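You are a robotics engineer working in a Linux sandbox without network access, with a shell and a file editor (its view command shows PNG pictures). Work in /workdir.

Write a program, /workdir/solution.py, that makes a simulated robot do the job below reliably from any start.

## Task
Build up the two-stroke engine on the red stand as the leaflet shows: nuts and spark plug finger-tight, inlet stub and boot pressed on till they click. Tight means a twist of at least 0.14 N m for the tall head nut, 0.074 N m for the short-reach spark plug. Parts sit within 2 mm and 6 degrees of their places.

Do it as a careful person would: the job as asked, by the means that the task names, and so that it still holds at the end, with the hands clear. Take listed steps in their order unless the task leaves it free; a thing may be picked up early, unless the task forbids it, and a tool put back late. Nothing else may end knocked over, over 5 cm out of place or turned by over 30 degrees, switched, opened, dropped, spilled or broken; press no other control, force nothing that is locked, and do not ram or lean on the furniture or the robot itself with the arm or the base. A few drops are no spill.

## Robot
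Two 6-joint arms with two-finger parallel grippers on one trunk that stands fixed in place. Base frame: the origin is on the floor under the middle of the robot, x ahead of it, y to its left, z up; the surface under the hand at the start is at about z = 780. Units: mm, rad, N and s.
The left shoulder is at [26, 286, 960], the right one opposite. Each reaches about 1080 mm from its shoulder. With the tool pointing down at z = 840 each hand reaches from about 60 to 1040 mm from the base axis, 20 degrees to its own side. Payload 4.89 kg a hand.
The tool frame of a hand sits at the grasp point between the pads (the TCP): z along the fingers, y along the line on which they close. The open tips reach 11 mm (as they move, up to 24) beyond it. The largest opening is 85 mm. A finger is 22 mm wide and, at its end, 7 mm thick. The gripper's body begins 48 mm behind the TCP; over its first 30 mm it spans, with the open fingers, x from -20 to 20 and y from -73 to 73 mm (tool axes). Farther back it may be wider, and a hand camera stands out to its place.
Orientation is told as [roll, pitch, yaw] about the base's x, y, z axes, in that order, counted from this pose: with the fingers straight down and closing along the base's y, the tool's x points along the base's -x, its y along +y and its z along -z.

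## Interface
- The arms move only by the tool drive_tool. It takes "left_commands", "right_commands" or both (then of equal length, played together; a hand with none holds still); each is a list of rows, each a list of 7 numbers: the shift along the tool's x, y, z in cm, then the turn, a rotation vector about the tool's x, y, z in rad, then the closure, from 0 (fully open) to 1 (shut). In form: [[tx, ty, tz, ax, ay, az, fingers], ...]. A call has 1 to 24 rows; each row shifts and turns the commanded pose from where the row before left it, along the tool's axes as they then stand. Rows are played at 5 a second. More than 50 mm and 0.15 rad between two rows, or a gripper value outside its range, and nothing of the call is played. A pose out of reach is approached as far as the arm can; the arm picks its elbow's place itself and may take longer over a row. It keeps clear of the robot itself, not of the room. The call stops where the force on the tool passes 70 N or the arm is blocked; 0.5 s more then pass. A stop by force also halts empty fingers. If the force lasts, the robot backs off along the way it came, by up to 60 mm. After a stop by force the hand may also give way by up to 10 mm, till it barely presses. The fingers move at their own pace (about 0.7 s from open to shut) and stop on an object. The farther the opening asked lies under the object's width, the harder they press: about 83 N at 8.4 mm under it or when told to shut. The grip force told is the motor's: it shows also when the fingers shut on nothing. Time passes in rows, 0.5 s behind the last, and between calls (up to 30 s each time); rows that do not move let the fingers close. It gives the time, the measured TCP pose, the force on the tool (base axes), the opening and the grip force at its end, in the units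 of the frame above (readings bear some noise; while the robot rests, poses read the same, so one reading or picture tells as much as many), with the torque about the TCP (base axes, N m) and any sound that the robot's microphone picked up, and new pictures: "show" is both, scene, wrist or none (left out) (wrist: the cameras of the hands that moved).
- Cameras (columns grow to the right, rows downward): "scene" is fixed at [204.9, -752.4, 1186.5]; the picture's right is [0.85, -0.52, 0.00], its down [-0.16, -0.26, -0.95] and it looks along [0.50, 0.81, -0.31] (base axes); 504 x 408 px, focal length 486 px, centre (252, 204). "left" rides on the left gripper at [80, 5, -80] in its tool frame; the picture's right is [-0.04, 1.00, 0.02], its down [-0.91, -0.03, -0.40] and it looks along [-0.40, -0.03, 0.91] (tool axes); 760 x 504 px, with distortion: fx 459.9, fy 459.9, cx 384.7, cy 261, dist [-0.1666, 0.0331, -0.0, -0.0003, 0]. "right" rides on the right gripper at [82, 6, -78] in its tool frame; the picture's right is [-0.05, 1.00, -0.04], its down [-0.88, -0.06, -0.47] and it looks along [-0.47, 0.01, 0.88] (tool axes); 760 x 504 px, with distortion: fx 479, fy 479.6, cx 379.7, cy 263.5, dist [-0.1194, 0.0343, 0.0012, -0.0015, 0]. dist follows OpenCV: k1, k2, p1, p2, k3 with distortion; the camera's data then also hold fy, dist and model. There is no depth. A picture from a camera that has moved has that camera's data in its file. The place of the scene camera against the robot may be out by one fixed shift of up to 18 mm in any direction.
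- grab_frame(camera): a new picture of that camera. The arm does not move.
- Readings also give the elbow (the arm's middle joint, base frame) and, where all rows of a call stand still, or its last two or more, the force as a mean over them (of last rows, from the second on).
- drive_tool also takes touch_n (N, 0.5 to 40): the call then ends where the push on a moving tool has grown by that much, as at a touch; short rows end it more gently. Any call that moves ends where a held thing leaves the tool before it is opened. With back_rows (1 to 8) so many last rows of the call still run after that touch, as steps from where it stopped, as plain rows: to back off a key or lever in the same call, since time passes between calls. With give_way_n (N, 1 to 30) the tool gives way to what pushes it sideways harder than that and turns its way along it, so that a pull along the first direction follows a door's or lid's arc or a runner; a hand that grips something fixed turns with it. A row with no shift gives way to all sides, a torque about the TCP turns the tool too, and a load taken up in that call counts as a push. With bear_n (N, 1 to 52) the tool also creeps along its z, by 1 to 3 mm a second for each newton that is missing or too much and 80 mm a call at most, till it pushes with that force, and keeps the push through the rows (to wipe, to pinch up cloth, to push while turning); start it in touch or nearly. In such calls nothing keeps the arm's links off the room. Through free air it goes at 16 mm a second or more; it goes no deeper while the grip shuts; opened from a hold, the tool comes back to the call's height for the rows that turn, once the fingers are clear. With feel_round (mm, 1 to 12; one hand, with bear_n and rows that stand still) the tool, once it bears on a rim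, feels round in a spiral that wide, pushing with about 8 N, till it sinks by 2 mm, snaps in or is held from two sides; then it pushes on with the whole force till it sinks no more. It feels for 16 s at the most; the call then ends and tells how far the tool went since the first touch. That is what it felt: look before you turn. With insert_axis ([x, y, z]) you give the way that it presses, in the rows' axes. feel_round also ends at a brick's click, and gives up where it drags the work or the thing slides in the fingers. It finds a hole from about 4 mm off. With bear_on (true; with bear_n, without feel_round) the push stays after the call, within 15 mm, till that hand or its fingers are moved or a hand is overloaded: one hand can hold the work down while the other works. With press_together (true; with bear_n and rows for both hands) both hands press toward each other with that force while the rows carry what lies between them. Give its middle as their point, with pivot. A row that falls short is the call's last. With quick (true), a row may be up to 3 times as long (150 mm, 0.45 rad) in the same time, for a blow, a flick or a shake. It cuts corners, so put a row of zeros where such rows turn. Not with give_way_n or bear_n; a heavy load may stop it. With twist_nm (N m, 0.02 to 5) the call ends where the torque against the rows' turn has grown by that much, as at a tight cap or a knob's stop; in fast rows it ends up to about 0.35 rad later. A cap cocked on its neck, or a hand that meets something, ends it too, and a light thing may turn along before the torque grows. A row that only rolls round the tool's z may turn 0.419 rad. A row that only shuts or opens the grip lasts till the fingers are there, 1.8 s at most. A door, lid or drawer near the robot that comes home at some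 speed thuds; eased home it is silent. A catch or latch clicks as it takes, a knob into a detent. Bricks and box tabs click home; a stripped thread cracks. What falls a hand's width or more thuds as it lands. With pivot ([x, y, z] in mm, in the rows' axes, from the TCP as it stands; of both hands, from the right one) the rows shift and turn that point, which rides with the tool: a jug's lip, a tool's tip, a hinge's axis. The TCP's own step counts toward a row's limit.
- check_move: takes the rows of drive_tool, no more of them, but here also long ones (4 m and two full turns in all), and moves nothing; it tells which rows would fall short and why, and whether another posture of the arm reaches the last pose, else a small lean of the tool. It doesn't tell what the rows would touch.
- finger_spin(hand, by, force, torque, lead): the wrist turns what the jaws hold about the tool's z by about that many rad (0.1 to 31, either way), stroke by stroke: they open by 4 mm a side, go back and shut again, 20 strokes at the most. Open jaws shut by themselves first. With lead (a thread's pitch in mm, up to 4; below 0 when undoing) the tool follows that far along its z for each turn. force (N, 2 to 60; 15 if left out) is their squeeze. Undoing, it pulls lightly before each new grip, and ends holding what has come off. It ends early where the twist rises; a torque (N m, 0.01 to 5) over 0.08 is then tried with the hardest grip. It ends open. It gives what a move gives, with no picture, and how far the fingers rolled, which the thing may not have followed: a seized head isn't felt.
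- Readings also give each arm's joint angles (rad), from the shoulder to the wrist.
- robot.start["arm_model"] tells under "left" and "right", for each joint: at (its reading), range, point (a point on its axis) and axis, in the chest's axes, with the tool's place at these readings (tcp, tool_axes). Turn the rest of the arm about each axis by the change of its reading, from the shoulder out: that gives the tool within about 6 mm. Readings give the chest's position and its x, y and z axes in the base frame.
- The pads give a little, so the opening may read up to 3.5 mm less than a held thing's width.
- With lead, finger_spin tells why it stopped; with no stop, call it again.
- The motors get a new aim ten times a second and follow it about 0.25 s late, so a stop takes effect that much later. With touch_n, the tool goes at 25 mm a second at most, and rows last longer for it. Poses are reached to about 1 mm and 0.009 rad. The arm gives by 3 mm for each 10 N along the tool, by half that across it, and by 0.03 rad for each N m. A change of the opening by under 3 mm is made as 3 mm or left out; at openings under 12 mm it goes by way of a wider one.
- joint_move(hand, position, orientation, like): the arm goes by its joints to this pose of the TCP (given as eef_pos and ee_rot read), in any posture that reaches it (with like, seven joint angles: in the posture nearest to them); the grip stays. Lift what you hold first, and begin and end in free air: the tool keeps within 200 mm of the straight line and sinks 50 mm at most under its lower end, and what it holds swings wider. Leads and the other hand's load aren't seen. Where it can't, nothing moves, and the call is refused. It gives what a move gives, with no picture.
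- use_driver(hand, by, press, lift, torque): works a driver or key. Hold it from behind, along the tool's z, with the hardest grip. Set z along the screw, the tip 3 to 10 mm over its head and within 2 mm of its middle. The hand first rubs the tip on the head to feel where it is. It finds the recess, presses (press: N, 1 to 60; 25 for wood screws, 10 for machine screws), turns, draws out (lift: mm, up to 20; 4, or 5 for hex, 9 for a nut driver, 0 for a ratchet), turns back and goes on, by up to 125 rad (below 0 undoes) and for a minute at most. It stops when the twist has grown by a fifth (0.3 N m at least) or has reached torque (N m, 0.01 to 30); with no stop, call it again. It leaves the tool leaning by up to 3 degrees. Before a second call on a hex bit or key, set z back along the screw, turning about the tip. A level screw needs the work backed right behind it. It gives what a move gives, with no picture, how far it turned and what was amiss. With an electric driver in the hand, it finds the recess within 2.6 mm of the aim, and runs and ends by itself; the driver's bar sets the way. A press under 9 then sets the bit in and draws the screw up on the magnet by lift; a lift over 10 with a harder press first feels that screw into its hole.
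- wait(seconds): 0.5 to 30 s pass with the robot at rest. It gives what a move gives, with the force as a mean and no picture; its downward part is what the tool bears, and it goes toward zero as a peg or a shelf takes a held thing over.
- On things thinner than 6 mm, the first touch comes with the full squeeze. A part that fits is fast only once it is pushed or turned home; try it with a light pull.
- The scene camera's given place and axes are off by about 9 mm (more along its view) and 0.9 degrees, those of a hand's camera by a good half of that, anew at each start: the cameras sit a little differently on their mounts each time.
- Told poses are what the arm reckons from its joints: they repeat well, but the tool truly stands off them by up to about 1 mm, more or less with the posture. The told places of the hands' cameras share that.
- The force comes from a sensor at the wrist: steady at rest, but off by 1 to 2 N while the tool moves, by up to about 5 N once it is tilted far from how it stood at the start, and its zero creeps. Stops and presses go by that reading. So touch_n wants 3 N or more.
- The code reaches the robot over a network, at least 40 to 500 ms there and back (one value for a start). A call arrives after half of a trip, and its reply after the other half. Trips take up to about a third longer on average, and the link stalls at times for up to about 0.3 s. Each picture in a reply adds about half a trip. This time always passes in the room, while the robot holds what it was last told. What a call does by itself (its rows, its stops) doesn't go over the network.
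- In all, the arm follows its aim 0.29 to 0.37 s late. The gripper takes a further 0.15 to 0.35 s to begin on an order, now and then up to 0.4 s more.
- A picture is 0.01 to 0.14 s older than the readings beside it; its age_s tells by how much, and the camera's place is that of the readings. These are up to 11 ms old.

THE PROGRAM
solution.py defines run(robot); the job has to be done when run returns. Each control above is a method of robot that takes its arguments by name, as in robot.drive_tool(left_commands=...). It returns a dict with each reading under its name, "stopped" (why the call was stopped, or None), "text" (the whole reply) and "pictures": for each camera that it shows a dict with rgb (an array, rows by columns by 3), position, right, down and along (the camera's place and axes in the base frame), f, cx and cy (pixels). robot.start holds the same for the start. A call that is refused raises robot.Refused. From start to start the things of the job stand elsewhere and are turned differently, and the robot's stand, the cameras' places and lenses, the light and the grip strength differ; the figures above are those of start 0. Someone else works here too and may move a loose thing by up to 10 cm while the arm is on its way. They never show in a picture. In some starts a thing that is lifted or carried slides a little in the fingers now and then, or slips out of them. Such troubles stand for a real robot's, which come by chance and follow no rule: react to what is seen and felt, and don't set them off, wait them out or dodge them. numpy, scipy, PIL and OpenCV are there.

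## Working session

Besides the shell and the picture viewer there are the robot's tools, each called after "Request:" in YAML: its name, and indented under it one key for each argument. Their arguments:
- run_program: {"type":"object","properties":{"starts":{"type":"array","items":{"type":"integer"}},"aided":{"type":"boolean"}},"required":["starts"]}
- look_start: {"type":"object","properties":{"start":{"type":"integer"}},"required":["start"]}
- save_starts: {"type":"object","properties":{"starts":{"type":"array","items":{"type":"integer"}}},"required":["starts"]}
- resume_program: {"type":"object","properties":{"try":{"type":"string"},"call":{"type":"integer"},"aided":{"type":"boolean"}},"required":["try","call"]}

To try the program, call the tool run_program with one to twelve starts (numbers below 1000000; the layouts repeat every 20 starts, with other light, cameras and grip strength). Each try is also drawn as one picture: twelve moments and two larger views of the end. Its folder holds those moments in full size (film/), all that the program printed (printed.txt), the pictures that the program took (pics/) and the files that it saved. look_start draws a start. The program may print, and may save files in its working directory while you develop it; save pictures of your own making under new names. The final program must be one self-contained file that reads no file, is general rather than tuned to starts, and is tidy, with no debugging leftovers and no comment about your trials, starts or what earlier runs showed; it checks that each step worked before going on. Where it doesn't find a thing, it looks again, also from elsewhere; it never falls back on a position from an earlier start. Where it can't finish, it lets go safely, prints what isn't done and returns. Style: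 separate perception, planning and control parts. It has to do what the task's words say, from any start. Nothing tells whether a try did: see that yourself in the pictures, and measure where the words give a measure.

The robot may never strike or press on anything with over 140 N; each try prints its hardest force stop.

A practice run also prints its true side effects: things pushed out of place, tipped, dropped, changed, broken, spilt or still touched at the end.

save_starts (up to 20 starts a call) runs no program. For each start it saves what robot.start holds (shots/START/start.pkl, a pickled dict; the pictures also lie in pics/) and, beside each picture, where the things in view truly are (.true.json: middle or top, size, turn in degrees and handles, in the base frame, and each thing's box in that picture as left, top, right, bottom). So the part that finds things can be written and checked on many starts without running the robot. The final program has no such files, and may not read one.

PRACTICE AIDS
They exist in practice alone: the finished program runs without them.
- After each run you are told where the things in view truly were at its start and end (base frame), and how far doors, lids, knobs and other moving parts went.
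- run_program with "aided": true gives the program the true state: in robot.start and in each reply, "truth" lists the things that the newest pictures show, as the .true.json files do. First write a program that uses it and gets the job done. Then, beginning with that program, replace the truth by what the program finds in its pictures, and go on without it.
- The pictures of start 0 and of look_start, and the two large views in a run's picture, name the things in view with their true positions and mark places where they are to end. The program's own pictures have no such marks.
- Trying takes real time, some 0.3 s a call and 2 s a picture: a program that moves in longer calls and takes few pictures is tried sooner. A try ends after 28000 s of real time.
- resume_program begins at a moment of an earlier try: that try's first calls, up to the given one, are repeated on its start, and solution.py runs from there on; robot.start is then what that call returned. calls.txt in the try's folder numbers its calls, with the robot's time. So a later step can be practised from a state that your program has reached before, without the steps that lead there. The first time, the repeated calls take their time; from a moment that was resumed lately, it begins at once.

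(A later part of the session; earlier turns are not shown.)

```bash
cd /workdir && cat src/a_geometry.py src/b_camera.py src/c_shapes.py
```

```text
"""Builds up the top end of a two-stroke engine with two arms.

The file has five parts: geometry, perception, planning, control and the job itself.
Lengths are in mm and angles in rad, in the robot's base frame unless told otherwise.
"""
import re
from copy import copy
from dataclasses import dataclass, field, replace
from functools import cached_property, lru_cache
from itertools import product

import cv2
import numpy as np
from scipy import ndimage
from scipy.linalg import block_diag
from scipy.optimize import least_squares
from scipy.sparse import coo_matrix
from scipy.sparse.csgraph import connected_components
from scipy.spatial.transform import Rotation

# =====================================================================================
# Geometry
# =====================================================================================

UP = np.array([0.0, 0.0, 1.0])
FLAT = np.array([1.0, 1.0, 0.0])
FINGERS_DOWN = np.diag([-1.0, 1.0, -1.0])


def norm(v):
    return np.linalg.norm(v, axis=-1)


def unit(v):
    v = np.asarray(v, float)
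    return v / np.maximum(norm(v), 1e-12)[..., None]


def turn(vector):
    return Rotation.from_rotvec(vector).as_matrix()


def turn_z(angle):
    c, s = np.cos(angle), np.sin(angle)
    return np.array([[c, -s, 0.0], [s, c, 0.0], [0.0, 0.0, 1.0]])


def turn_y(angle):
    c, s = np.cos(angle), np.sin(angle)
    return np.array([[c, 0.0, s], [0.0, 1.0, 0.0], [-s, 0.0, c]])


def turn_vector(matrix):
    return Rotation.from_matrix(matrix).as_rotvec()


def turn_between(a, b):
    """The shortest rotation that takes direction a to direction b."""
    axis = np.cross(a, b)
    return turn(unit(axis) * np.arctan2(norm(axis), np.dot(a, b)))


def wrap(angle, period=2 * np.pi):
    return (angle + period / 2) % period - period / 2


def heading(v):
    return np.arctan2(v[1], v[0])


def at_height(p, z):
    return np.array([p[0], p[1], z], float)


def tool_axes(yaw, lean=0.0):
    """Tool orientation whose fingers lean by `lean` from straight down toward the heading `yaw`."""
    return turn_z(yaw) @ turn_y(-lean) @ FINGERS_DOWN


@dataclass
class Pose:
    """A rigid frame with a uniform scale."""
    p: np.ndarray
    R: np.ndarray = field(default_factory=lambda: np.eye(3))
    scale: float = 1.0

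    def __call__(self, points):
        return np.asarray(points, float) @ self.R.T * self.scale + self.p

    def __matmul__(self, other):
        return Pose(self(other.p), self.R @ other.R, self.scale * other.scale)

    def inverse(self):
        return Pose(-self.R.T @ self.p / self.scale, self.R.T, 1 / self.scale)

    def shifted(self, by):
        return Pose(self.p + by, self.R, self.scale)

    @property
    def yaw(self):
        return heading(self.R[:, 0])

    @property
    def axis(self):
        return self.R[:, 2]

    @property
    def tilt(self):
        return np.arccos(np.clip(self.R[2, 2], -1, 1))


# =====================================================================================
# Perception: cameras
# =====================================================================================

class Mount:
    """How a hand camera truly sits, relative to the place that the robot tells for it."""

    def __init__(self):
        self.error = Pose(np.zeros(3))


class View:
    """One picture with its camera model."""

    def __init__(self, picture, mount):
        self.rgb = np.ascontiguousarray(picture["rgb"], np.uint8)
        self.mount = mount
        axes = np.array([picture["right"], picture["down"], picture["along"]], float).T
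        self.told = Pose(np.array(picture["position"], float), Rotation.from_matrix(axes).as_matrix())
        self.focal = np.array([picture["f"], picture.get("fy", picture["f"])], float)
        self.centre = np.array([picture["cx"], picture["cy"]], float)
        self.dist = np.array(picture.get("dist", np.zeros(5)), float)
        self.free = np.ones(self.rgb.shape[:2], np.uint8)
        self._grains = {}

    @property
    def pose(self):
        return self.told @ self.mount.error

    @cached_property
    def tones(self):
        """Brightness and two colour contrasts, relative to the brightness round about."""
        r, g, b = np.moveaxis(cv2.GaussianBlur(self.rgb.astype(np.float32), (0, 0), 0.7), 2, 0)
        grey = (r + g + b) / 3
        return np.dstack([grey, r - g, (r + g) / 2 - b]) / (cv2.blur(grey, (41, 41)) + 20)[..., None]

    @cached_property
    def edges(self):
        """Thin edges, as the cosine and sine of twice their normal's angle, times how clear they are."""
        dx, dy = (cv2.Sobel(self.tones, cv2.CV_32F, *order, scale=0.125) for order in ((1, 0), (0, 1)))
        doubled = np.sum((dx + 1j * dy) ** 2, 2)
        power, angle = np.abs(doubled), np.angle(doubled) / 2
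        pixels = np.dstack(np.meshgrid(np.arange(dx.shape[1]), np.arange(dx.shape[0])))
        normal = np.dstack([np.cos(angle), np.sin(angle)])
        crest = (power >= sample(power, pixels + normal)) & (power > sample(power, pixels - normal))
        doubled *= crest * self.free / (power + 0.05 ** 2)
        return np.dstack([doubled.real, doubled.imag])

    def grain(self, blur):
        """The edges, smeared over so many pixels."""
        if blur not in self._grains:
            smeared = cv2.GaussianBlur(self.edges, (0, 0), blur) * (2.5 * blur)
            self._grains = {blur: smeared / np.maximum(norm(smeared), 1)[..., None]}
        return self._grains[blur]

    def project(self, points):
        pose = self.pose
        q = (np.asarray(points, float) - pose.p) @ pose.R
        depth = np.maximum(q[..., 2], 1.0)
        x, y = q[..., 0] / depth, q[..., 1] / depth
        k1, k2, p1, p2, k3 = self.dist
        r2 = np.minimum(x * x + y * y, 2.0)
        radial = 1 + r2 * (k1 + r2 * (k2 + r2 * k3))
        u = x * radial + 2 * p1 * x * y + p2 * (r2 + 2 * x * x)
        v = y * radial + p1 * (r2 + 2 * y * y) + 2 * p2 * x * y
        return np.stack([u, v], -1) * self.focal + self.centre

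    def camera_rays(self, pixels):
        seen = (np.asarray(pixels, float).reshape(-1, 1, 2) - self.centre) / self.focal
        flat = cv2.undistortPointsIter(seen, np.eye(3), self.dist, None, None, (cv2.TERM_CRITERIA_COUNT, 30, 0))
        return unit(np.c_[flat[:, 0], np.ones(len(flat))])

    def on_level(self, pixels, z):
        """Where the rays through these pixels meet the level plane at height z."""
        pose = self.pose
        rays = self.camera_rays(pixels) @ pose.R.T
        return pose.p + rays * ((z - pose.p[2]) / rays[:, 2:])

    def sees(self, pixels):
        """Which pixels lie inside the picture and are not covered by the hand."""
        return sample(self.free, pixels, cv2.INTER_NEAREST, cv2.BORDER_CONSTANT) > 0


def sample(image, pixels, how=cv2.INTER_LINEAR, border=cv2.BORDER_REPLICATE):
    count = pixels.size // 2
    padded = np.zeros((count // 256 + 1, 256, 2), np.float32)
    padded.reshape(-1, 2)[:count] = pixels.reshape(-1, 2)
    values = cv2.remap(image, padded, None, how, borderMode=border)
    return values.reshape(-1, *image.shape[2:])[:count].reshape(pixels.shape[:-1] + image.shape[2:])


def feature_tracks(views):
    """Points seen in several views, as arrays of (track number, view number, ray in the camera)."""
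    sift = cv2.SIFT_create(1500, contrastThreshold=0.012)
    rays, descriptors = [], []
    for view in views:
        grey = cv2.cvtColor(view.rgb, cv2.COLOR_RGB2GRAY)
        keys, described = sift.detectAndCompute(grey, cv2.erode(view.free, np.ones((15, 15))))
        small = [i for i, key in enumerate(keys) if key.size < 14]
        rays.append(view.camera_rays(np.array([keys[i].pt for i in small]) - 0.25))
        descriptors.append(described[small])
    first = np.cumsum([0] + [len(r) for r in rays])
    links = []
    for a in range(len(views)):
        for b in range(a):
            matches = cv2.BFMatcher().knnMatch(descriptors[a], descriptors[b], k=2)
            pairs = np.array([(m.queryIdx, m.trainIdx) for m, n in matches if m.distance < 0.75 * n.distance], int)
            pairs = pairs.reshape(-1, 2)
            one, two = views[a].pose, views[b].pose
            across = unit(np.cross(rays[a][pairs[:, 0]] @ one.R.T, rays[b][pairs[:, 1]] @ two.R.T))
            links.append(pairs[np.abs(across @ (one.p - two.p)) < 30] + first[[a, b]])
    links = np.vstack(links)
    graph = coo_matrix((np.ones(len(links)), links.T), shape=(first[-1], first[-1]))
    track = connected_components(graph, directed=False)[1]
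    owner = np.repeat(np.arange(len(views)), np.diff(first))
    counts = np.zeros((track.max() + 1, len(views)), int)
    np.add.at(counts, (track, owner), 1)
    keep = ((counts.max(1) == 1) & (counts.sum(1) > 1))[track]
    return track[keep], owner[keep], np.vstack(rays)[keep]


def triangulate(track, origins, rays):
    across = np.eye(3) - rays[:, :, None] * rays[:, None, :]
    lhs = np.tile(np.eye(3) * 1e-9, (track.max() + 1, 1, 1))
    rhs = np.zeros((track.max() + 1, 3, 1))
    np.add.at(lhs, track, across)
    np.add.at(rhs, track, across @ origins[:, :, None])
    return np.linalg.solve(lhs, rhs)[track, :, 0]


def calibrate(views):
    """Sets the views' mount so that their rays meet. Returns the points seen and their spread in pixels."""
    track, owner, rays = feature_tracks(views)
    places = np.array([view.told.p for view in views])
    axes = np.array([view.told.R for view in views])

    def misses(x, use):
        origins = (places + axes @ x[:3])[owner[use]]
        world = np.einsum("nij,nj->ni", (axes @ turn(x[3:] / 500))[owner[use]], rays[use])
        points = triangulate(track[use], origins, world)
        return (unit(points - origins) - world) * views[0].focal[0], points

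    x = np.zeros(6)
    every = np.ones(len(track), bool)
    for limit, softness in ((25, 2.0), (4, 0.7), (1.8, 0.4)):
        miss, points = misses(x, every)
        wrong = (norm(miss) > limit) | (np.abs(points[:, 2] - 860) > 160)
        use = ~np.isin(track, track[wrong])
        x = least_squares(lambda x: np.r_[misses(x, use)[0].ravel(), x / 50], x, loss="soft_l1", f_scale=softness).x
    views[0].mount.error = Pose(x[:3], turn(x[3:] / 500))
    miss, points = misses(x, use)
    return points, np.median(norm(miss))


# =====================================================================================
# Perception: shapes of the parts, at nominal size, with the origin at the foot of the axis
# =====================================================================================

def disc(diameter, x=0.0, y=0.0, sides=None):
    sides = sides or int(np.clip(4 * round(diameter / 3), 16, 48))
    angles = (np.arange(sides) + 0.5) * 2 * np.pi / sides
    return np.c_[np.cos(angles), np.sin(angles)] * diameter / 2 / np.cos(np.pi / sides) + [x, y]


def slab(width, depth, radius=0.0, x=0.0, y=0.0):
    """Outline of a rectangle with rounded corners."""
    outline = []
    for k, corner in enumerate([(1, 1), (-1, 1), (-1, -1), (1, -1)]):
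        angles = np.pi / 2 * (k + np.linspace(0, 1, 3 + int(radius / 3) if radius else 1))
        middle = np.multiply(corner, [width / 2 - radius, depth / 2 - radius])
        outline.append(middle + radius * np.c_[np.cos(angles), np.sin(angles)])
    return np.vstack(outline) + [x, y]


class Shape:
    """A body made of convex prisms, with the edges that a camera can see on it."""

    def __init__(self, spacing=2.0, detail=50):
        self.spacing, self.detail = spacing, detail
        self.planes, self.corners = [], []
        self.edges = np.zeros((0, 4, 3))        # place, tangent and the two faces' normals
        self.sharp = np.zeros(0, bool)
        self.skin = np.zeros((0, 3))

    def _along(self, a, b):
        count = max(1, int(round(norm(b - a) / self.spacing)))
        return a + np.outer((np.arange(count) + 0.5) / count, b - a)

    def _edge(self, a, b, one, other, sharp):
        rows = [(p, unit(b - a), one, other) for p in self._along(a, b)]
        self.edges = np.concatenate([self.edges, rows])
        self.sharp = np.r_[self.sharp, [sharp] * len(rows)]

    def solid(self, outline, low, high, shows="top sides bottom", frame=Pose(np.zeros(3)), taper=1.0):
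        """Adds a prism. `shows` names those of its edges that stand out in a picture."""
        middle = outline.mean(0)
        foot = frame(np.c_[outline, np.full(len(outline), low)])
        top = frame(np.c_[middle + (outline - middle) * taper, np.full(len(outline), high)])
        walls = unit(np.cross(np.roll(foot, -1, 0) - foot, top - foot))
        normals = np.vstack([walls, frame.axis, -frame.axis])
        self.planes.append((normals, np.sum(normals * np.vstack([foot, top[0], foot[0]]), 1)))
        self.corners.append(np.vstack([foot, top]))
        for i, wall in enumerate(walls):
            j = (i + 1) % len(walls)
            lines = {"top": (top[i], top[j], frame.axis, True),
                     "bottom": (foot[i], foot[j], -frame.axis, True),
                     "sides": (foot[i], top[i], walls[i - 1], wall @ walls[i - 1] < 0.6)}
            for name, (a, b, beside, sharp) in lines.items():
                self.skin = np.vstack([self.skin, a, self._along(a, b)])
                if name in shows:
                    self._edge(a, b, wall, beside, sharp)
        return self

    def mark(self, outline, z, facing=1, frame=Pose(np.zeros(3))):
        """Adds an outline that lies in a face, such as the rim of a hole."""
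        ring = frame(np.c_[outline, np.full(len(outline), z)])
        for a, b in zip(ring, np.roll(ring, -1, 0)):
            self._edge(a, b, facing * frame.axis, facing * frame.axis, True)
        return self

    def join(self, other, frame=Pose(np.zeros(3))):
        """Adds another shape of the same scale."""
        for normals, offsets in other.planes:
            self.planes.append((normals @ frame.R.T, offsets + normals @ frame.R.T @ frame.p))
        self.corners += [frame(corners) for corners in other.corners]
        edges = other.edges @ frame.R.T
        edges[:, 0] += frame.p
        self.edges, self.sharp = np.concatenate([self.edges, edges]), np.r_[self.sharp, other.sharp]
        self.skin = np.vstack([self.skin, frame(other.skin)])
        return self

    def near(self, point, radius):
        """The same body, with only the edges round a point."""
        part, keep = copy(self), norm(self.edges[:, 0] - point) < radius
        part.edges, part.sharp = self.edges[keep], self.sharp[keep]
        return part

    def hides(self, points, eye, margin=-0.25):
        """Which points the body covers, seen from eye."""
        hidden = np.zeros(len(points), bool)
        sight = unit(eye - points)
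        for normals, offsets in self.planes:
            rate = sight @ normals.T
            rate[np.abs(rate) < 1e-9] = 1e-9
            meet = (offsets + margin - points @ normals.T) / rate
            enter = np.where(rate < 0, meet, 0).max(1)
            hidden |= np.maximum(enter, 0) < np.where(rate > 0, meet, np.inf).min(1)
        return hidden

    def outline_from(self, eye, most=2000):
        """Places and tangents of the edges that are visible from eye."""
        facing = np.einsum("nij,nj->ni", self.edges[:, 2:], eye - self.edges[:, 0]) > 0
        edges = self.edges[np.where(self.sharp, facing.any(1), facing[:, 0] != facing[:, 1])]
        edges = edges[np.linspace(0, len(edges) - 1, min(most, len(edges))).round().astype(int)]
        edges = edges[~self.hides(edges[:, 0], eye)]
        return edges[:, 0], edges[:, 1]

    def distance(self, points):
        """A lower bound of each point's distance from the body, below zero inside it."""
        return np.min([(points @ normals.T - offsets).max(-1) for normals, offsets in self.planes], 0)


STUDS = np.array([(-28.0, -28.0), (28.0, 28.0), (28.0, -28.0), (-28.0, 28.0)])   # dowels go on the first two
INLET = np.array([74.0, 0.0, 80.0])
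BOARD_Z, DECK_Z, STUD_TOP_Z = 9.0, 92.0, 190.0
FACING_FRONT = Pose(np.zeros(3), turn([np.pi / 2, 0, 0]))


def crankcase_shape():
    shape = Shape(3.0, 130)
    shape.solid(slab(210, 150, 0, 14), 0, 12, "top")
    shape.solid(slab(82, 82, 13), 12, DECK_Z, "top").mark(disc(47.4), DECK_Z)
    shape.solid(disc(40), DECK_Z, 116.6, "top sides")
    shape.solid(slab(44, 50, 1, INLET[0]), 25, INLET[2], "top").mark(slab(25.5, 31.5, 1, INLET[0]), INLET[2])
    shape.solid(slab(160, 50, 0, 25), 25, 56, "")
    shape.solid(disc(56, 0, 45), -66, -41, "", FACING_FRONT).solid(disc(13, 0, 45), 41, 66, "", FACING_FRONT)
    for k, (x, y) in enumerate(STUDS):
        shape.solid(disc(5.6, x, y), DECK_Z, 174, "sides").solid(disc(6, x, y), 174, STUD_TOP_Z, "top sides")
        if k < 2:
            shape.mark(disc(10.3, x, y), DECK_Z)
    return shape


def plate_shape(side, radius, height, hole, bore, bevel=0.0):
    shape = Shape().solid(slab(side, side, radius), 0, height - bevel, "top").mark(disc(bore), height)
    for x, y in STUDS:
        shape.mark(disc(hole, x, y), height)
    return shape


def barrel_shape():
    shape = plate_shape(84, 13, 79, 10.3, 40.4, 1.1)
    shape.solid(disc(27, 0, 37.5), 42, 55, "top sides", FACING_FRONT).mark(disc(20, 0, 37.5), 55, 1, FACING_FRONT)
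    return shape.solid(slab(48, 14, 0, 0, 37.5), 50, 55, frame=FACING_FRONT)


def head_shape():
    shape = Shape().solid(slab(84, 84, 14), 0, 8, "top")
    for x, y in STUDS:
        shape.solid(disc(16.6, x, y), 8, 17.6, "top").mark(disc(7, x, y), 18)
    shape.solid(disc(23), 8, 11.2, "top").mark(disc(14.7), 11.2)
    fins = [(25, x, y) for x in (-29, 29) for y in (-14, -7, 0, 7, 14)]
    fins += [(29, 0, side * y) for side in (-1, 1) for y in (21, 28, 35, 40.6)]
    for length, x, y in fins:
        shape.solid(slab(length, 2, 0, x, y), 8, 23.6, "top")
    return shape


def reed_shape():
    shape = Shape().solid(slab(40, 46, 5), 25, 29, "top bottom")
    shape.solid(disc(21.7), 29, 40, "top sides").mark(disc(17), 40)
    wedge = np.array([(-2.0, 0.0), (2.0, 0.0), (12.0, 25.0), (-12.0, 25.0)])
    return shape.solid(wedge, -15, 15, frame=FACING_FRONT)


def tube_shape(outer, inner, height, spacing):
    return Shape(spacing).solid(disc(outer), 0, height).mark(disc(inner), height).mark(disc(inner), 0, -1)


def nut_shape():
    shape = Shape(1.2).solid(disc(13.7), 0, 1.3).solid(disc(12, sides=6), 1.3, 19.6, "top sides")
    return shape.mark(disc(6), 20).mark(disc(7.6), 0, -1)


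def plug_shape():
    shape = Shape(1.2).solid(disc(13.6), 0, 10.3, "sides bottom").solid(disc(19.2), 10.3, 18, "sides bottom")
    shape.solid(disc(20.6, sides=6), 18, 26).solid(disc(12.4), 26, 52, "sides")
    return shape.solid(disc(12.4), 52, 54, "sides", taper=0.55).solid(disc(6), 54, 61, "top sides")


def boot_shape():
    shape = Shape().solid(disc(20.6), 0, 26, "sides bottom").mark(disc(13), 0, -1)
    shape.solid(disc(20.6), 26, 29, "sides", taper=0.87).solid(disc(18), 29, 42, "sides")
    return shape.solid(disc(18), 42, 44, "top sides", taper=0.83)


def stub_shape():
    return tube_shape(30.6, 22.4, 32, 2.0).solid(disc(30.7), 19.7, 27.1, "top bottom")


def tray_shape():
    """The board for the small parts, with its posts, pegs and nests."""
    shape = Shape(3.0, 120).solid(slab(229, 259), 0, BOARD_Z, "top")
    for x in (-84.5, -40.5, 3.5, 47.5):
        shape.solid(disc(11, x, -99), BOARD_Z, 18, "").solid(disc(4.5, x, -51.5), BOARD_Z, 16.5, "")
    for diameter, x, y, top in [(4, -84.5, -2, 15), (4, -40.5, -2, 15), (10, 73.5, 20, 18.5), (18, 0, 78, 14),
                                (24.5, 74, 88, 21.5)]:
        shape.solid(disc(diameter, x, y), BOARD_Z, top, "top")
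    for side in (-1, 1):
        shape.solid(slab(6.5, 39.5, 0, -72 + side * 16.5, 78.5), BOARD_Z, 35.5, "top")
        shape.solid(slab(26.5, 6.5, 0, -72, 78.5 + side * 19), BOARD_Z, 28.5, "top")
    return shape


def rack_shape():
    """The board for the large parts. The origin is under the base gasket, and x points away from the head gasket."""
    shape = Shape(3.0, 120).solid(slab(260, 283, 0, -70, 76.5), 0, BOARD_Z, "top")
    return shape.solid(slab(28, 84), BOARD_Z, 24, "").solid(slab(24, 84, 0, -135), BOARD_Z, 24, "")


@dataclass(eq=False)
class Kind:
    """What the things of one sort look like, and how they may be found."""
    name: str
    shape: Shape
    tint: tuple                 # redness and yellowness
    step: float                 # how finely it has to be searched for
    sure: float                 # score from which it counts as found
    folds: int = 0              # into how many like sectors it parts round its axis; 0 if it is round
    tilts: tuple = (0,)         # degrees from upright at which it can rest
    perches: tuple = (0,)       # heights over the ground at which it rests
    twists: tuple = ()          # degrees round its axis that leave it looking nearly the same
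    two_ended: bool = False     # whether it looks nearly the same end for end

    @cached_property
    def height(self):
        return self.shape.skin[:, 2].max()

    @cached_property
    def radius(self):
        return norm(self.shape.skin[:, :2]).max()

    @property
    def middle(self):
        return UP * self.height / 2


GREY, BRASS, WOOD = (0.02, 0.06), (0.2, 0.62), (0.2, 0.42)
CRANKCASE = Kind("crankcase", crankcase_shape(), (0.1, 0.1), 9, 0.45, 1)
TRAY = Kind("tray", tray_shape(), WOOD, 9, 0.45, 2, twists=(180,))
RACK = Kind("rack", rack_shape(), WOOD, 9, 0.45, 1)
REED = Kind("reed block", reed_shape(), GREY, 5, 0.5, 2, (0, 72, 115), twists=(90,))
STUB = Kind("inlet stub", stub_shape(), (0.07, 0.13), 4, 0.5, 0, (0, 90), two_ended=True)
DOWEL = Kind("dowel", tube_shape(9.7, 6.4, 14, 1.2), BRASS, 2.5, 0.48, 0, (0, 90))
BASE_GASKET = Kind("base gasket", plate_shape(76, 10, 1.2, 10.6, 49), (-0.38, 0.11), 6, 0.55, 4, perches=(5, 24))
BARREL = Kind("barrel", barrel_shape(), GREY, 6, 0.5, 1, perches=(0, 9), twists=(90, 180, 270))
HEAD_GASKET = Kind("head gasket", plate_shape(76, 10, 1.2, 7, 41.5), (0.55, 0.62), 6, 0.55, 4, perches=(5, 24))
HEAD = Kind("head", head_shape(), GREY, 5, 0.42, 2, perches=(5, 20), twists=(90,))
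WASHER = Kind("washer", Shape(1.2).solid(disc(15), 0, 1.6, "top").mark(disc(6.8), 1.6), GREY, 3, 0.55, perches=(0, 9))
NUT = Kind("nut", nut_shape(), BRASS, 3, 0.4, 0, (0, 91.5), twists=(30,), two_ended=True)
PLUG = Kind("spark plug", plug_shape(), GREY, 4, 0.38, 0, (0, 90), twists=(30,), two_ended=True)
BOOT = Kind("boot", boot_shape(), (1.45, 0.55), 4, 0.42, 0, (0, 90), two_ended=True)


@dataclass(eq=False)
class Thing:
    kind: Kind
    pose: Pose
    score: float = 0.0          # how well the pictures bear it out

    @property
    def middle(self):
        return self.pose(self.kind.middle)

    @property
    def sureness(self):
        return self.score / self.kind.sure


OPEN = 85.0


def tip_reach(width):
    """How far the fingertips stand out beyond the TCP at this opening."""
    return np.interp(width, [0, 8, 15, 30, 50, 70, 85], [23.8, 24.2, 24.2, 23.4, 20.7, 16.2, 10.6])


def finger_boxes(width):
    """The finger on the tool's +y side, as boxes of (half width, y from, y to, z from, z to)."""
    face, tip = width / 2, tip_reach(width)
    return [(11, face, face + 7.5, tip - 38, tip), (8, face + 7, face + 14, tip - 38, tip - 4),
            (14, face + 3, face + 31, tip - 62, tip - 38), (20, 0, face + 31, -78, -48)]


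def mask_hand(view, tool, width):
    """Marks the part of the picture that the fingers cover."""
    for half, near, far, back, tip in finger_boxes(width)[:3]:
        corners = np.array([(x, y, z) for x in (-half, half) for y in (near, far) for z in (back, tip)])
        for side in (1, -1):
            pixels = view.project(tool(corners * [1, side, 1]))
            cv2.fillConvexPoly(view.free, cv2.convexHull(pixels.round().astype(np.int32)), 0)
    view.free = cv2.erode(view.free, np.ones((7, 7)))
```

```bash
cd /workdir && cat src/d_fit.py src/e_search.py src/e_world.py
```

```text
# =====================================================================================
# Perception: laying shapes over pictures
# =====================================================================================

def visible_edges(shape, pose, view, covers=()):
    """The shape's edge points in a view: places on the shape, pixels and normals in the picture."""
    points, tangents = shape.outline_from(pose.inverse()(view.pose.p))
    pixels = view.project(pose(points))
    step = view.project(pose(points + 0.5 * tangents)) - pixels
    keep = view.sees(pixels) & (norm(step) > 0.05 * view.focal[0] / norm(pose.p - view.pose.p))
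    for body, place in covers:
        inside = place.inverse()
        keep &= ~body.hides(inside(pose(points)), inside(view.pose.p))
    return points[keep], pixels[keep], unit(step[keep])[:, ::-1] * [1, -1]


def edge_offsets(view, pixels, normals, reach):
    """For each point, the distance along its normal to the most fitting edge, and how clear that is (0 to 1)."""
    steps = np.arange(-reach - 1, reach + 1.01, 0.5)
    line = pixels[:, None] + steps[None, :, None] * normals[:, None]
    along = (normals[:, ::-1] * [1, -1])[:, None]
    before, at, after = (sample(view.tones, line + k * along) for k in (-1, 0, 1))
    mean = (before + at + after) / 3
    across = np.sum((mean[:, 2:] - mean[:, :-2]) ** 2, 2)
    askew = np.sum((after - before) ** 2, 2)[:, 1:-1] / 4
    slope = np.sqrt(np.maximum(across - 3 * askew, 0))
    peak = (slope[:, 1:-1] >= slope[:, :-2]) & (slope[:, 1:-1] > slope[:, 2:])
    clarity = peak * slope[:, 1:-1] ** 2 / (slope[:, 1:-1] ** 2 + 0.04 ** 2)
    best = np.argmax(clarity * slope[:, 1:-1] ** 0.3 * np.exp(-0.5 * (steps[2:-2] / reach) ** 2), 1)
    rows = np.arange(len(best))
    a, b, c = (np.sqrt(across[rows, best + k]) for k in range(3))
    return steps[best + 2] + 0.5 * np.clip((c - a) / (2 * (2 * b - a - c) + 1e-9), -1, 1), clarity[rows, best]


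def support(shape, pose, views, covers=()):
    """The share (0 to 1) of the shape's visible edges that the pictures bear out."""
    scores = [np.zeros(8)]
    for view in views:
        _, pixels, normals = visible_edges(shape, pose, view, covers)
        if len(pixels):
            sharpness = max(0.9, 0.35 * view.focal[0] / norm(pose.p - view.pose.p))
            offsets, clarity = edge_offsets(view, pixels, normals, round(2 * sharpness))
            scores.append(clarity * np.exp(-0.5 * (offsets / sharpness) ** 2))
    return float(np.concatenate(scores).mean())


def likeness(kind, pose, views):
    """How well (0 to 1) the colour seen there suits the kind."""
    points = pose(kind.middle + 0.8 * (kind.shape.skin[::3] - kind.middle))
    pixels = [view.project(points) for view in views]
    colours = np.vstack([sample(view.rgb, at)[view.sees(at)] for view, at in zip(views, pixels)])
    if not len(colours):
        return 0.0
    r, g, b = np.median(colours, 0)
    tint = np.array([r - g, (r + g) / 2 - b]) / ((r + g + b) / 3 + 10)
    return float(np.exp(-(norm(tint - kind.tint) / (0.42 + 0.3 * norm(kind.tint))) ** 4))


def nudged(pose, x, about):
    """The pose shifted by x[:3], and turned by x[3:6] and scaled by exp(x[6]) about a point of its own."""
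    R, scale = turn(x[3:6]) @ pose.R, pose.scale * np.exp(x[6])
    return Pose(pose(about) + x[:3] - R @ about * scale, R, scale)


def leeway(shift, spin, size=0.0, axes=np.eye(3)):
    """How far a guessed pose may be off: along three axes, about them, and in its scale."""
    return block_diag(axes * shift, axes * spin, size)


def fit(shape, guess, views, doubt, covers=(), reaches=(6, 4, 3, 2, 2), about=None):
    """Moves the shape from a guessed pose onto the pictures' edges, within the leeway `doubt`."""
    about = shape.edges[:, 0].mean(0) if about is None else about
    x = np.zeros(7)
    for reach in reaches:
        pose = nudged(guess, doubt @ x, about)
        slopes, offsets, weights = [np.zeros((1, 7))], [[0.0]], [[0.0]]
        for view in views:
            points, pixels, normals = visible_edges(shape, pose, view, covers)
            if len(points):
                offset, clarity = edge_offsets(view, pixels, normals, reach)
                world = pose(points)
                pull = np.einsum("knj,nj->nk", view.project(world + 0.1 * np.eye(3)[:, None]) - pixels, normals) / 0.1
                arm = world - pose(about)
                slopes.append(np.c_[pull, np.cross(arm, pull), np.sum(arm * pull, 1)])
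                offsets.append(offset)
                weights.append(clarity)
        slopes, offsets, weights = np.vstack(slopes) @ doubt, np.concatenate(offsets), np.concatenate(weights)
        step = np.zeros(7)
        for softness in np.array([1.0, 0.6, 0.4, 0.3, 0.25]) * reach:
            weighted = slopes.T * (weights / (1 + ((offsets - slopes @ step) / softness) ** 2) ** 2)
            step = np.linalg.solve(weighted @ slopes + 4 * np.eye(7), weighted @ offsets - 4 * x)
        x += step
    return nudged(guess, doubt @ x, about)


# =====================================================================================
# Perception: finding things
# =====================================================================================

def grid(centre, reach, step):
    """Level places in a rectangle round the centre."""
    xs, ys = (np.arange(-(r // step), r // step + 1) * step for r in np.broadcast_to(reach, 2))
    return centre + np.stack(np.meshgrid(xs, ys, [0.0]), -1).reshape(-1, 3)


def resting(kind, R, scale, perch=0.0):
    """The pose in which a thing, turned so, rests on level ground with its middle over the origin."""
    pose = Pose(-R @ kind.middle * scale, R, scale)
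    return pose.shifted(UP * (perch * scale - pose(kind.shape.skin)[:, 2].min()))


def stances(kind, scale):
    """All the ways in which a thing may stand or lie."""
    poses = []
    for tilt in np.radians(kind.tilts):
        sector = 2 * np.pi if tilt else 2 * np.pi / kind.folds if kind.folds else 0.0
        count = max(1, round(sector * (kind.height / 2 if tilt else kind.radius) / (1.5 * kind.step)))
        for perch in kind.perches:
            poses += [resting(kind, turn_z(sector * k / count) @ turn_y(tilt), scale, perch) for k in range(count)]
    return poses


def busiest(kind, places, views, share):
    """That share of the places at which the pictures show the most edges."""
    total, seen = np.zeros(len(places)), np.full(len(places), 0.3)
    for view in views:
        pixels = view.project(places + kind.middle)
        size = int(max(2 * kind.radius, kind.height) * view.focal[0] / norm(places.mean(0) - view.pose.p)) + 3
        total += np.sqrt(np.abs(sample(cv2.blur(norm(view.edges) ** 2, (size, size)), pixels))) * view.sees(pixels)
        seen += view.sees(pixels)
    return places[np.argsort(-total / seen)[:max(5000, int(share * len(places)))]]


def sweep(shape, poses, places, views, step, count):
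    """Tries every pose at every place, and returns the best few, no two of them close together."""
    scores = np.zeros((len(places), len(poses)))
    seen = np.full(len(places), 0.7)
    tiles = np.unique((places[:, :2] - places[:, :2].min(0)) // 130, axis=0, return_inverse=True)[1].ravel()
    for view in views:
        grain = view.grain(round(max(1.0, 0.6 * step * view.focal[0] / norm(places.mean(0) - view.pose.p)), 1))
        inside = view.sees(view.project(places))
        seen += inside
        for tile in np.unique(tiles[inside]):
            members = np.flatnonzero(inside & (tiles == tile))
            middle = places[members].mean(0)
            for k, pose in enumerate(poses):
                points, tangents = shape.outline_from(pose.inverse()(view.pose.p - middle), shape.detail)
                points, ahead = pose(points), pose(points + tangents)
                angles = 2 * heading((view.project(middle + ahead) - view.project(middle + points)).T)
                found = sample(grain, view.project(places[members, None] + points))
                scores[members, k] -= (found[..., 0] @ np.cos(angles) + found[..., 1] @ np.sin(angles)) / len(points)
    best, rating = scores.argmax(1), scores.max(1) / seen
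    found = []
    while len(found) < count and rating.max() > 0:
        k = rating.argmax()
        found.append(poses[best[k]].shifted(places[k]))
        rating[norm(places - places[k]) < 2.5 * step] = 0
    return found


def rated(kind, pose, views, covers=()):
    return Thing(kind, pose, support(kind.shape, pose, views, covers) * likeness(kind, pose, views))


def best_of(things):
    return max(things, key=lambda thing: thing.score)


def rolled(kind, pose):
    """The pose, and for a hexagon also the one that has corners where the first has flats."""
    return [pose @ Pose(np.zeros(3), turn_z(np.radians(twist))) for twist in (0, *kind.twists * (not kind.folds))]


def refine(kind, guess, views, covers=(), rise=2.0, tilt=0.05):
    """The thing that the pictures show near the guessed pose."""
    doubt = leeway((4, 4, rise), (tilt, tilt, 0.2))
    return rated(kind, fit(kind.shape, guess, views, doubt, covers, (8, 5, 3, 2, 2)), views, covers)


def right_way_round(thing, views, covers=(), **how):
    """Chooses among the poses in which the thing would look nearly the same."""
    kind = thing.kind
    lying = bool(abs(thing.pose.axis[2]) < 0.7)
    for across, angles in ((True, (-20, 20) * lying), (True, (180,) * kind.two_ended), (False, kind.twists)):
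        pose = thing.pose
        hinge = pose.axis if not across else unit(np.cross(UP, pose.axis)) if lying else pose.R[:, 1]
        guesses = [nudged(pose, np.r_[0, 0, 0, hinge * angle, 0], kind.middle) for angle in np.radians(angles)]
        thing = best_of([thing] + [refine(kind, guess, views, covers, **how) for guess in guesses])
    return thing


def grounded(thing, ground_z, views):
    """The thing at rest on level ground, unless the pictures clearly show it otherwise."""
    kind, pose = thing.kind, thing.pose
    tilt = min(np.radians(kind.tilts), key=lambda tilt: abs(tilt - pose.tilt))
    R = turn(unit(np.cross(UP, pose.axis)) * (tilt - pose.tilt)) @ pose.R
    rest = resting(kind, R, pose.scale).shifted(at_height(thing.middle, ground_z))
    level = refine(kind, rest, views, rise=0.02, tilt=0.001)
    if kind.height > 20 or abs(rest(kind.middle)[2] - thing.middle[2]) > 3:
        level = refine(kind, Pose(thing.middle - R @ kind.middle * pose.scale, R, pose.scale), views, tilt=0.0)
    return level if level.score > 0.88 * thing.score else thing


def candidates(kind, places, views, scale, count, covers=()):
    """The likeliest things of a kind that rest at any of these places."""
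    guesses = sweep(kind.shape, stances(kind, scale), busiest(kind, places, views, 0.2), views, kind.step, 3 * count + 4)
    things = sorted((refine(kind, guess, views, covers) for guess in guesses), key=lambda thing: -thing.score)
    return [right_way_round(thing, views, covers) for thing in things[:count + 2]]


def overlap(one, other):
    """Whether the two things would have to share some space."""
    def within(a, b):
        core = a.pose(a.kind.middle + 0.7 * (a.kind.shape.skin - a.kind.middle))
        return np.mean(b.kind.shape.distance(b.pose.inverse()(core)) < -1) > 0.35
    return within(one, other) or within(other, one) or (one.kind is other.kind and norm(one.middle - other.middle) < 8)


def find_things(wanted, places_for, views, scale, known=(), covers=()):
    """Finds up to so many things of each kind, leaving out those known already."""
    found = []
    seen = [thing for kind, count in wanted.items()
            for thing in candidates(kind, places_for(kind.step), views, scale, count, covers)]
    for thing in sorted(seen, key=lambda thing: -thing.sureness):
        room = sum(other.kind is thing.kind for other in found) < wanted[thing.kind]
        if room and not any(overlap(thing, other) for other in [*found, *known]):
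            found.append(thing)
    return found


def look_again(thing, view, covers):
    """The thing as one close picture shows it, if it has stayed within a finger's breadth of where it was."""
    kind, pose = thing.kind, thing.pose
    variants = rolled(kind, pose)
    rocking = 0.03 * (len(variants) > 1)
    doubt = leeway((3, 3, 0.0), (rocking, rocking, 0.2 * bool(kind.folds or rocking or pose.tilt > 0.3)))
    centred = [variant.shifted(-thing.middle) for variant in variants]
    guesses = variants + sweep(kind.shape, centred, grid(thing.middle, 12, 1), [view], 1, 4)
    poses = [fit(kind.shape, guess, [view], doubt, covers, (10, 7, 5, 3, 2, 2)) for guess in guesses]
    seen = best_of(rated(kind, pose, [view], covers) for pose in poses)
    if kind.two_ended and abs(pose.axis[2]) < 0.15:
        swapped = nudged(seen.pose, np.r_[0, 0, 0, UP * np.pi, 0], kind.middle)
        other = rated(kind, fit(kind.shape, swapped, [view], doubt, covers), [view], covers)
        return other if other.score > 1.1 * seen.score else seen
    return seen


def in_fingers(kind, held, tool, upright, view):
    """The thing in the fingers, in the tool's frame. `upright` are the room's axes in that frame as it was gripped."""
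    guess = tool @ held
    snug = leeway((0.7, 0.7, 0.01), (0.001, 0.001, 0.03), axes=tool.R @ upright)
    loose = leeway((3, 1, 3), (0.06, 0.15, 0.06), axes=tool.R)
    stayed = rated(kind, fit(kind.shape, guess, [view], snug, (), (8, 6, 4, 3, 2, 2)), [view])
    guesses = [pose.shifted(tool.axis * slide) for pose in rolled(kind, guess) for slide in (0, -6, 6, 12)]
    slid = best_of(rated(kind, fit(kind.shape, pose, [view], loose, (), (12, 9, 6, 4, 3, 2, 2)), [view]) for pose in guesses)
    best = slid if slid.score > 1.25 * stayed.score else stayed
    return replace(best, pose=tool.inverse() @ best.pose)


# =====================================================================================
# Perception: what is known of the bench
# =====================================================================================

def spot_engine(view, table_z):
    """The engine, roughly, in one picture from afar."""
    places = busiest(CRANKCASE, grid(view.on_level([view.centre], table_z)[0], 280, 9), [view], 0.5)
    guesses = sweep(CRANKCASE.shape, stances(CRANKCASE, 1.0), places, [view], 9, 6)
    return measure_engine(guesses, [view], 0)


def measure_engine(guesses, views, rise):
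    doubt = leeway((9, 9, rise), (0, 0, 0.2), 0.05)
    poses = [fit(CRANKCASE.shape, guess, views, doubt, (), (12, 9, 6, 4, 3, 2, 2), np.zeros(3)) for guess in guesses]
    return best_of(rated(CRANKCASE, pose, views) for pose in poses)


def find_engine(rough, views):
    """The engine's place and size, from calibrated views and a rough pose."""
    poses = [Pose(UP * z, rough.R, size) for size in (0.95, 1.0, 1.05) for z in range(-24, 25, 6)]
    return measure_engine(sweep(CRANKCASE.shape, poses, grid(rough.p, 48, 6), views, 6, 3), views, 9)


class Bench:
    """The engine with the parts put on it so far, the two boards, and the parts that still lie about."""

    def __init__(self, engine):
        self.engine = engine                    # its pose; the origin is on the table
        self.fitted = {}                        # for each step done, the part's pose in the engine's frame
        self.boards = {}
        self.loose = []

    def engine_shape(self):
        shape = Shape().join(CRANKCASE.shape)
        for step, pose in self.fitted.items():
            shape.join(step.kind.shape, pose)
        return shape

    def covers(self):
        return [(self.engine_shape(), self.engine)]

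    def bodies(self, things):
        return self.covers() + [(thing.kind.shape, thing.pose) for thing in [*self.boards.values(), *things]]

    def relief(self, centre, cell, *without):
        bodies = self.bodies(thing for thing in self.loose if thing not in without)
        known = np.vstack([[(0, -700, 0), (0, 700, 0)]] + [pose(shape.corners[0]) for shape, pose in bodies])
        return Relief(self.engine.p[2], bodies, centre, cell, known)

    def seat(self, step):
        """The pose in which the step's part belongs."""
        foot = np.array(step.seat, float)
        for done, pose in self.fitted.items():
            if done.kind is step.on:
                foot[:2] = pose(UP * (foot[2] + step.meets - pose.p[2]))[:2]
        return self.engine @ Pose(foot)

    def follow_engine(self, views, about, covers=(), shift=4.0):
        """Corrects the engine's pose by what the pictures show of it round a point. Returns how well it then fits."""
        about = self.engine.inverse()(about)
        shape = self.engine_shape().near(about, 110)
        doubt = leeway((shift, shift, 0.0), (0, 0, shift / 100))
        guesses, reaches = [self.engine], (4, 3, 2, 2)
        if shift > 1:
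            middle = at_height(self.engine(about), self.engine.p[2] + 100)
            turned = [Pose(np.zeros(3), turn_z(yaw)) @ self.engine.shifted(-middle) for yaw in (-0.06, 0, 0.06)]
            guesses, reaches = guesses + sweep(shape, turned, grid(middle, 21, 3), views, 3, 2), (9, 6, 4, 3, 2, 2)
        poses = [fit(shape, guess, views, doubt, covers, reaches, about) for guess in guesses]
        scores = [support(shape, pose, views, covers) for pose in poses]
        if max(scores) > 0.25:
            self.engine = poses[np.argmax(scores)]
        return max(scores)

    def on_seat(self, step, views):
        """The part that the pictures show on the step's seat, or on the way down to it."""
        kind, seat, covers = step.kind, self.seat(step), self.covers()
        doubt = leeway((1, 1, 3), (0.02, 0.02, 0.03 if kind.folds else 0.3))
        best = Thing(kind, seat)
        for z in np.arange(0, step.meets, 3):
            if z < 8 or best.sureness < 1:
                guesses = rolled(kind, seat @ Pose(UP * z))
                poses = [fit(kind.shape, guess, views, doubt, covers, (4, 3, 2, 2)) for guess in guesses]
                best = best_of([best] + [rated(kind, pose, views, covers) for pose in poses])
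        return best

    def search(self, wanted, centre, reach, views, known=()):
        """Finds things that rest on the table, the tray or the engine, or across a low edge."""
        ground = Relief(self.engine.p[2], self.covers() + [(TRAY.shape, self.boards[TRAY].pose)], centre, 2.0, cells=400)

        def places_for(step):
            places = grid(at_height(centre, 0), reach, step)
            low, high = ground.heights(places, -6), ground.heights(places, 20)
            edge = (high - low > 4) & (high - low < 14)
            levels = np.r_[ground.heights(places), high[edge], (low + high)[edge] / 2]
            return np.vstack([places, places[edge], places[edge]]) + np.outer(levels, UP)

        fitted = [Thing(step.kind, self.engine @ pose) for step, pose in self.fitted.items()]
        known = [*known, *self.loose, *self.boards.values(), *fitted, Thing(CRANKCASE, self.engine)]
        found = find_things(wanted, places_for, views, self.engine.scale, known)
        return [grounded(thing, ground.heights(thing.middle[None])[0], views) for thing in found]

    def find_tray(self, centre, views):
        places = grid(at_height(centre, self.engine.p[2]), 150, TRAY.step)
        guesses = sweep(TRAY.shape, stances(TRAY, self.engine.scale), places, views, TRAY.step, 8)
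        level = dict(rise=0.0, tilt=0.0)
        return best_of(right_way_round(refine(TRAY, guess, views, **level), views, **level) for guess in guesses)

    def place_rack(self):
        """The rack lies under the two gaskets."""
        base, head = (next(thing.pose.p for thing in self.loose if thing.kind is kind) for kind in (BASE_GASKET, HEAD_GASKET))
        scale = self.engine.scale
        self.boards[RACK] = Thing(RACK, Pose(base - UP * RACK.height * scale, turn_z(heading(base - head)), scale))

    def free_spots(self, without, count):
        """Places on and beside the tray where a thing can be put down, each with how crowded it is."""
        tray = self.boards[TRAY].pose
        relief = self.relief(tray.p, 2.0, without)
        spots = tray(grid(np.array([40.0, 0.0, 0.0]), (140, 100), 10))
        spots[:, 2] = relief.heights(spots)
        spots = spots[(relief.heights(spots, 14) - relief.heights(spots, -14) < 0.5) & (spots[:, 2] < tray.p[2] + 11)]
        room = sum(relief.heights(spots, r) - relief.heights(spots, -min(r, 32)) < 0.5 for r in (20, 26, 32, 40, 50))
        crowding, found = 0.4 * (5 - room) + norm(spots - without.middle) / 1000, []
        for k in np.argsort(crowding):
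            if len(found) < count and all(norm(spots[k] - spot) > 35 for spot, _ in found):
                found.append((spots[k], crowding[k]))
        return found
```

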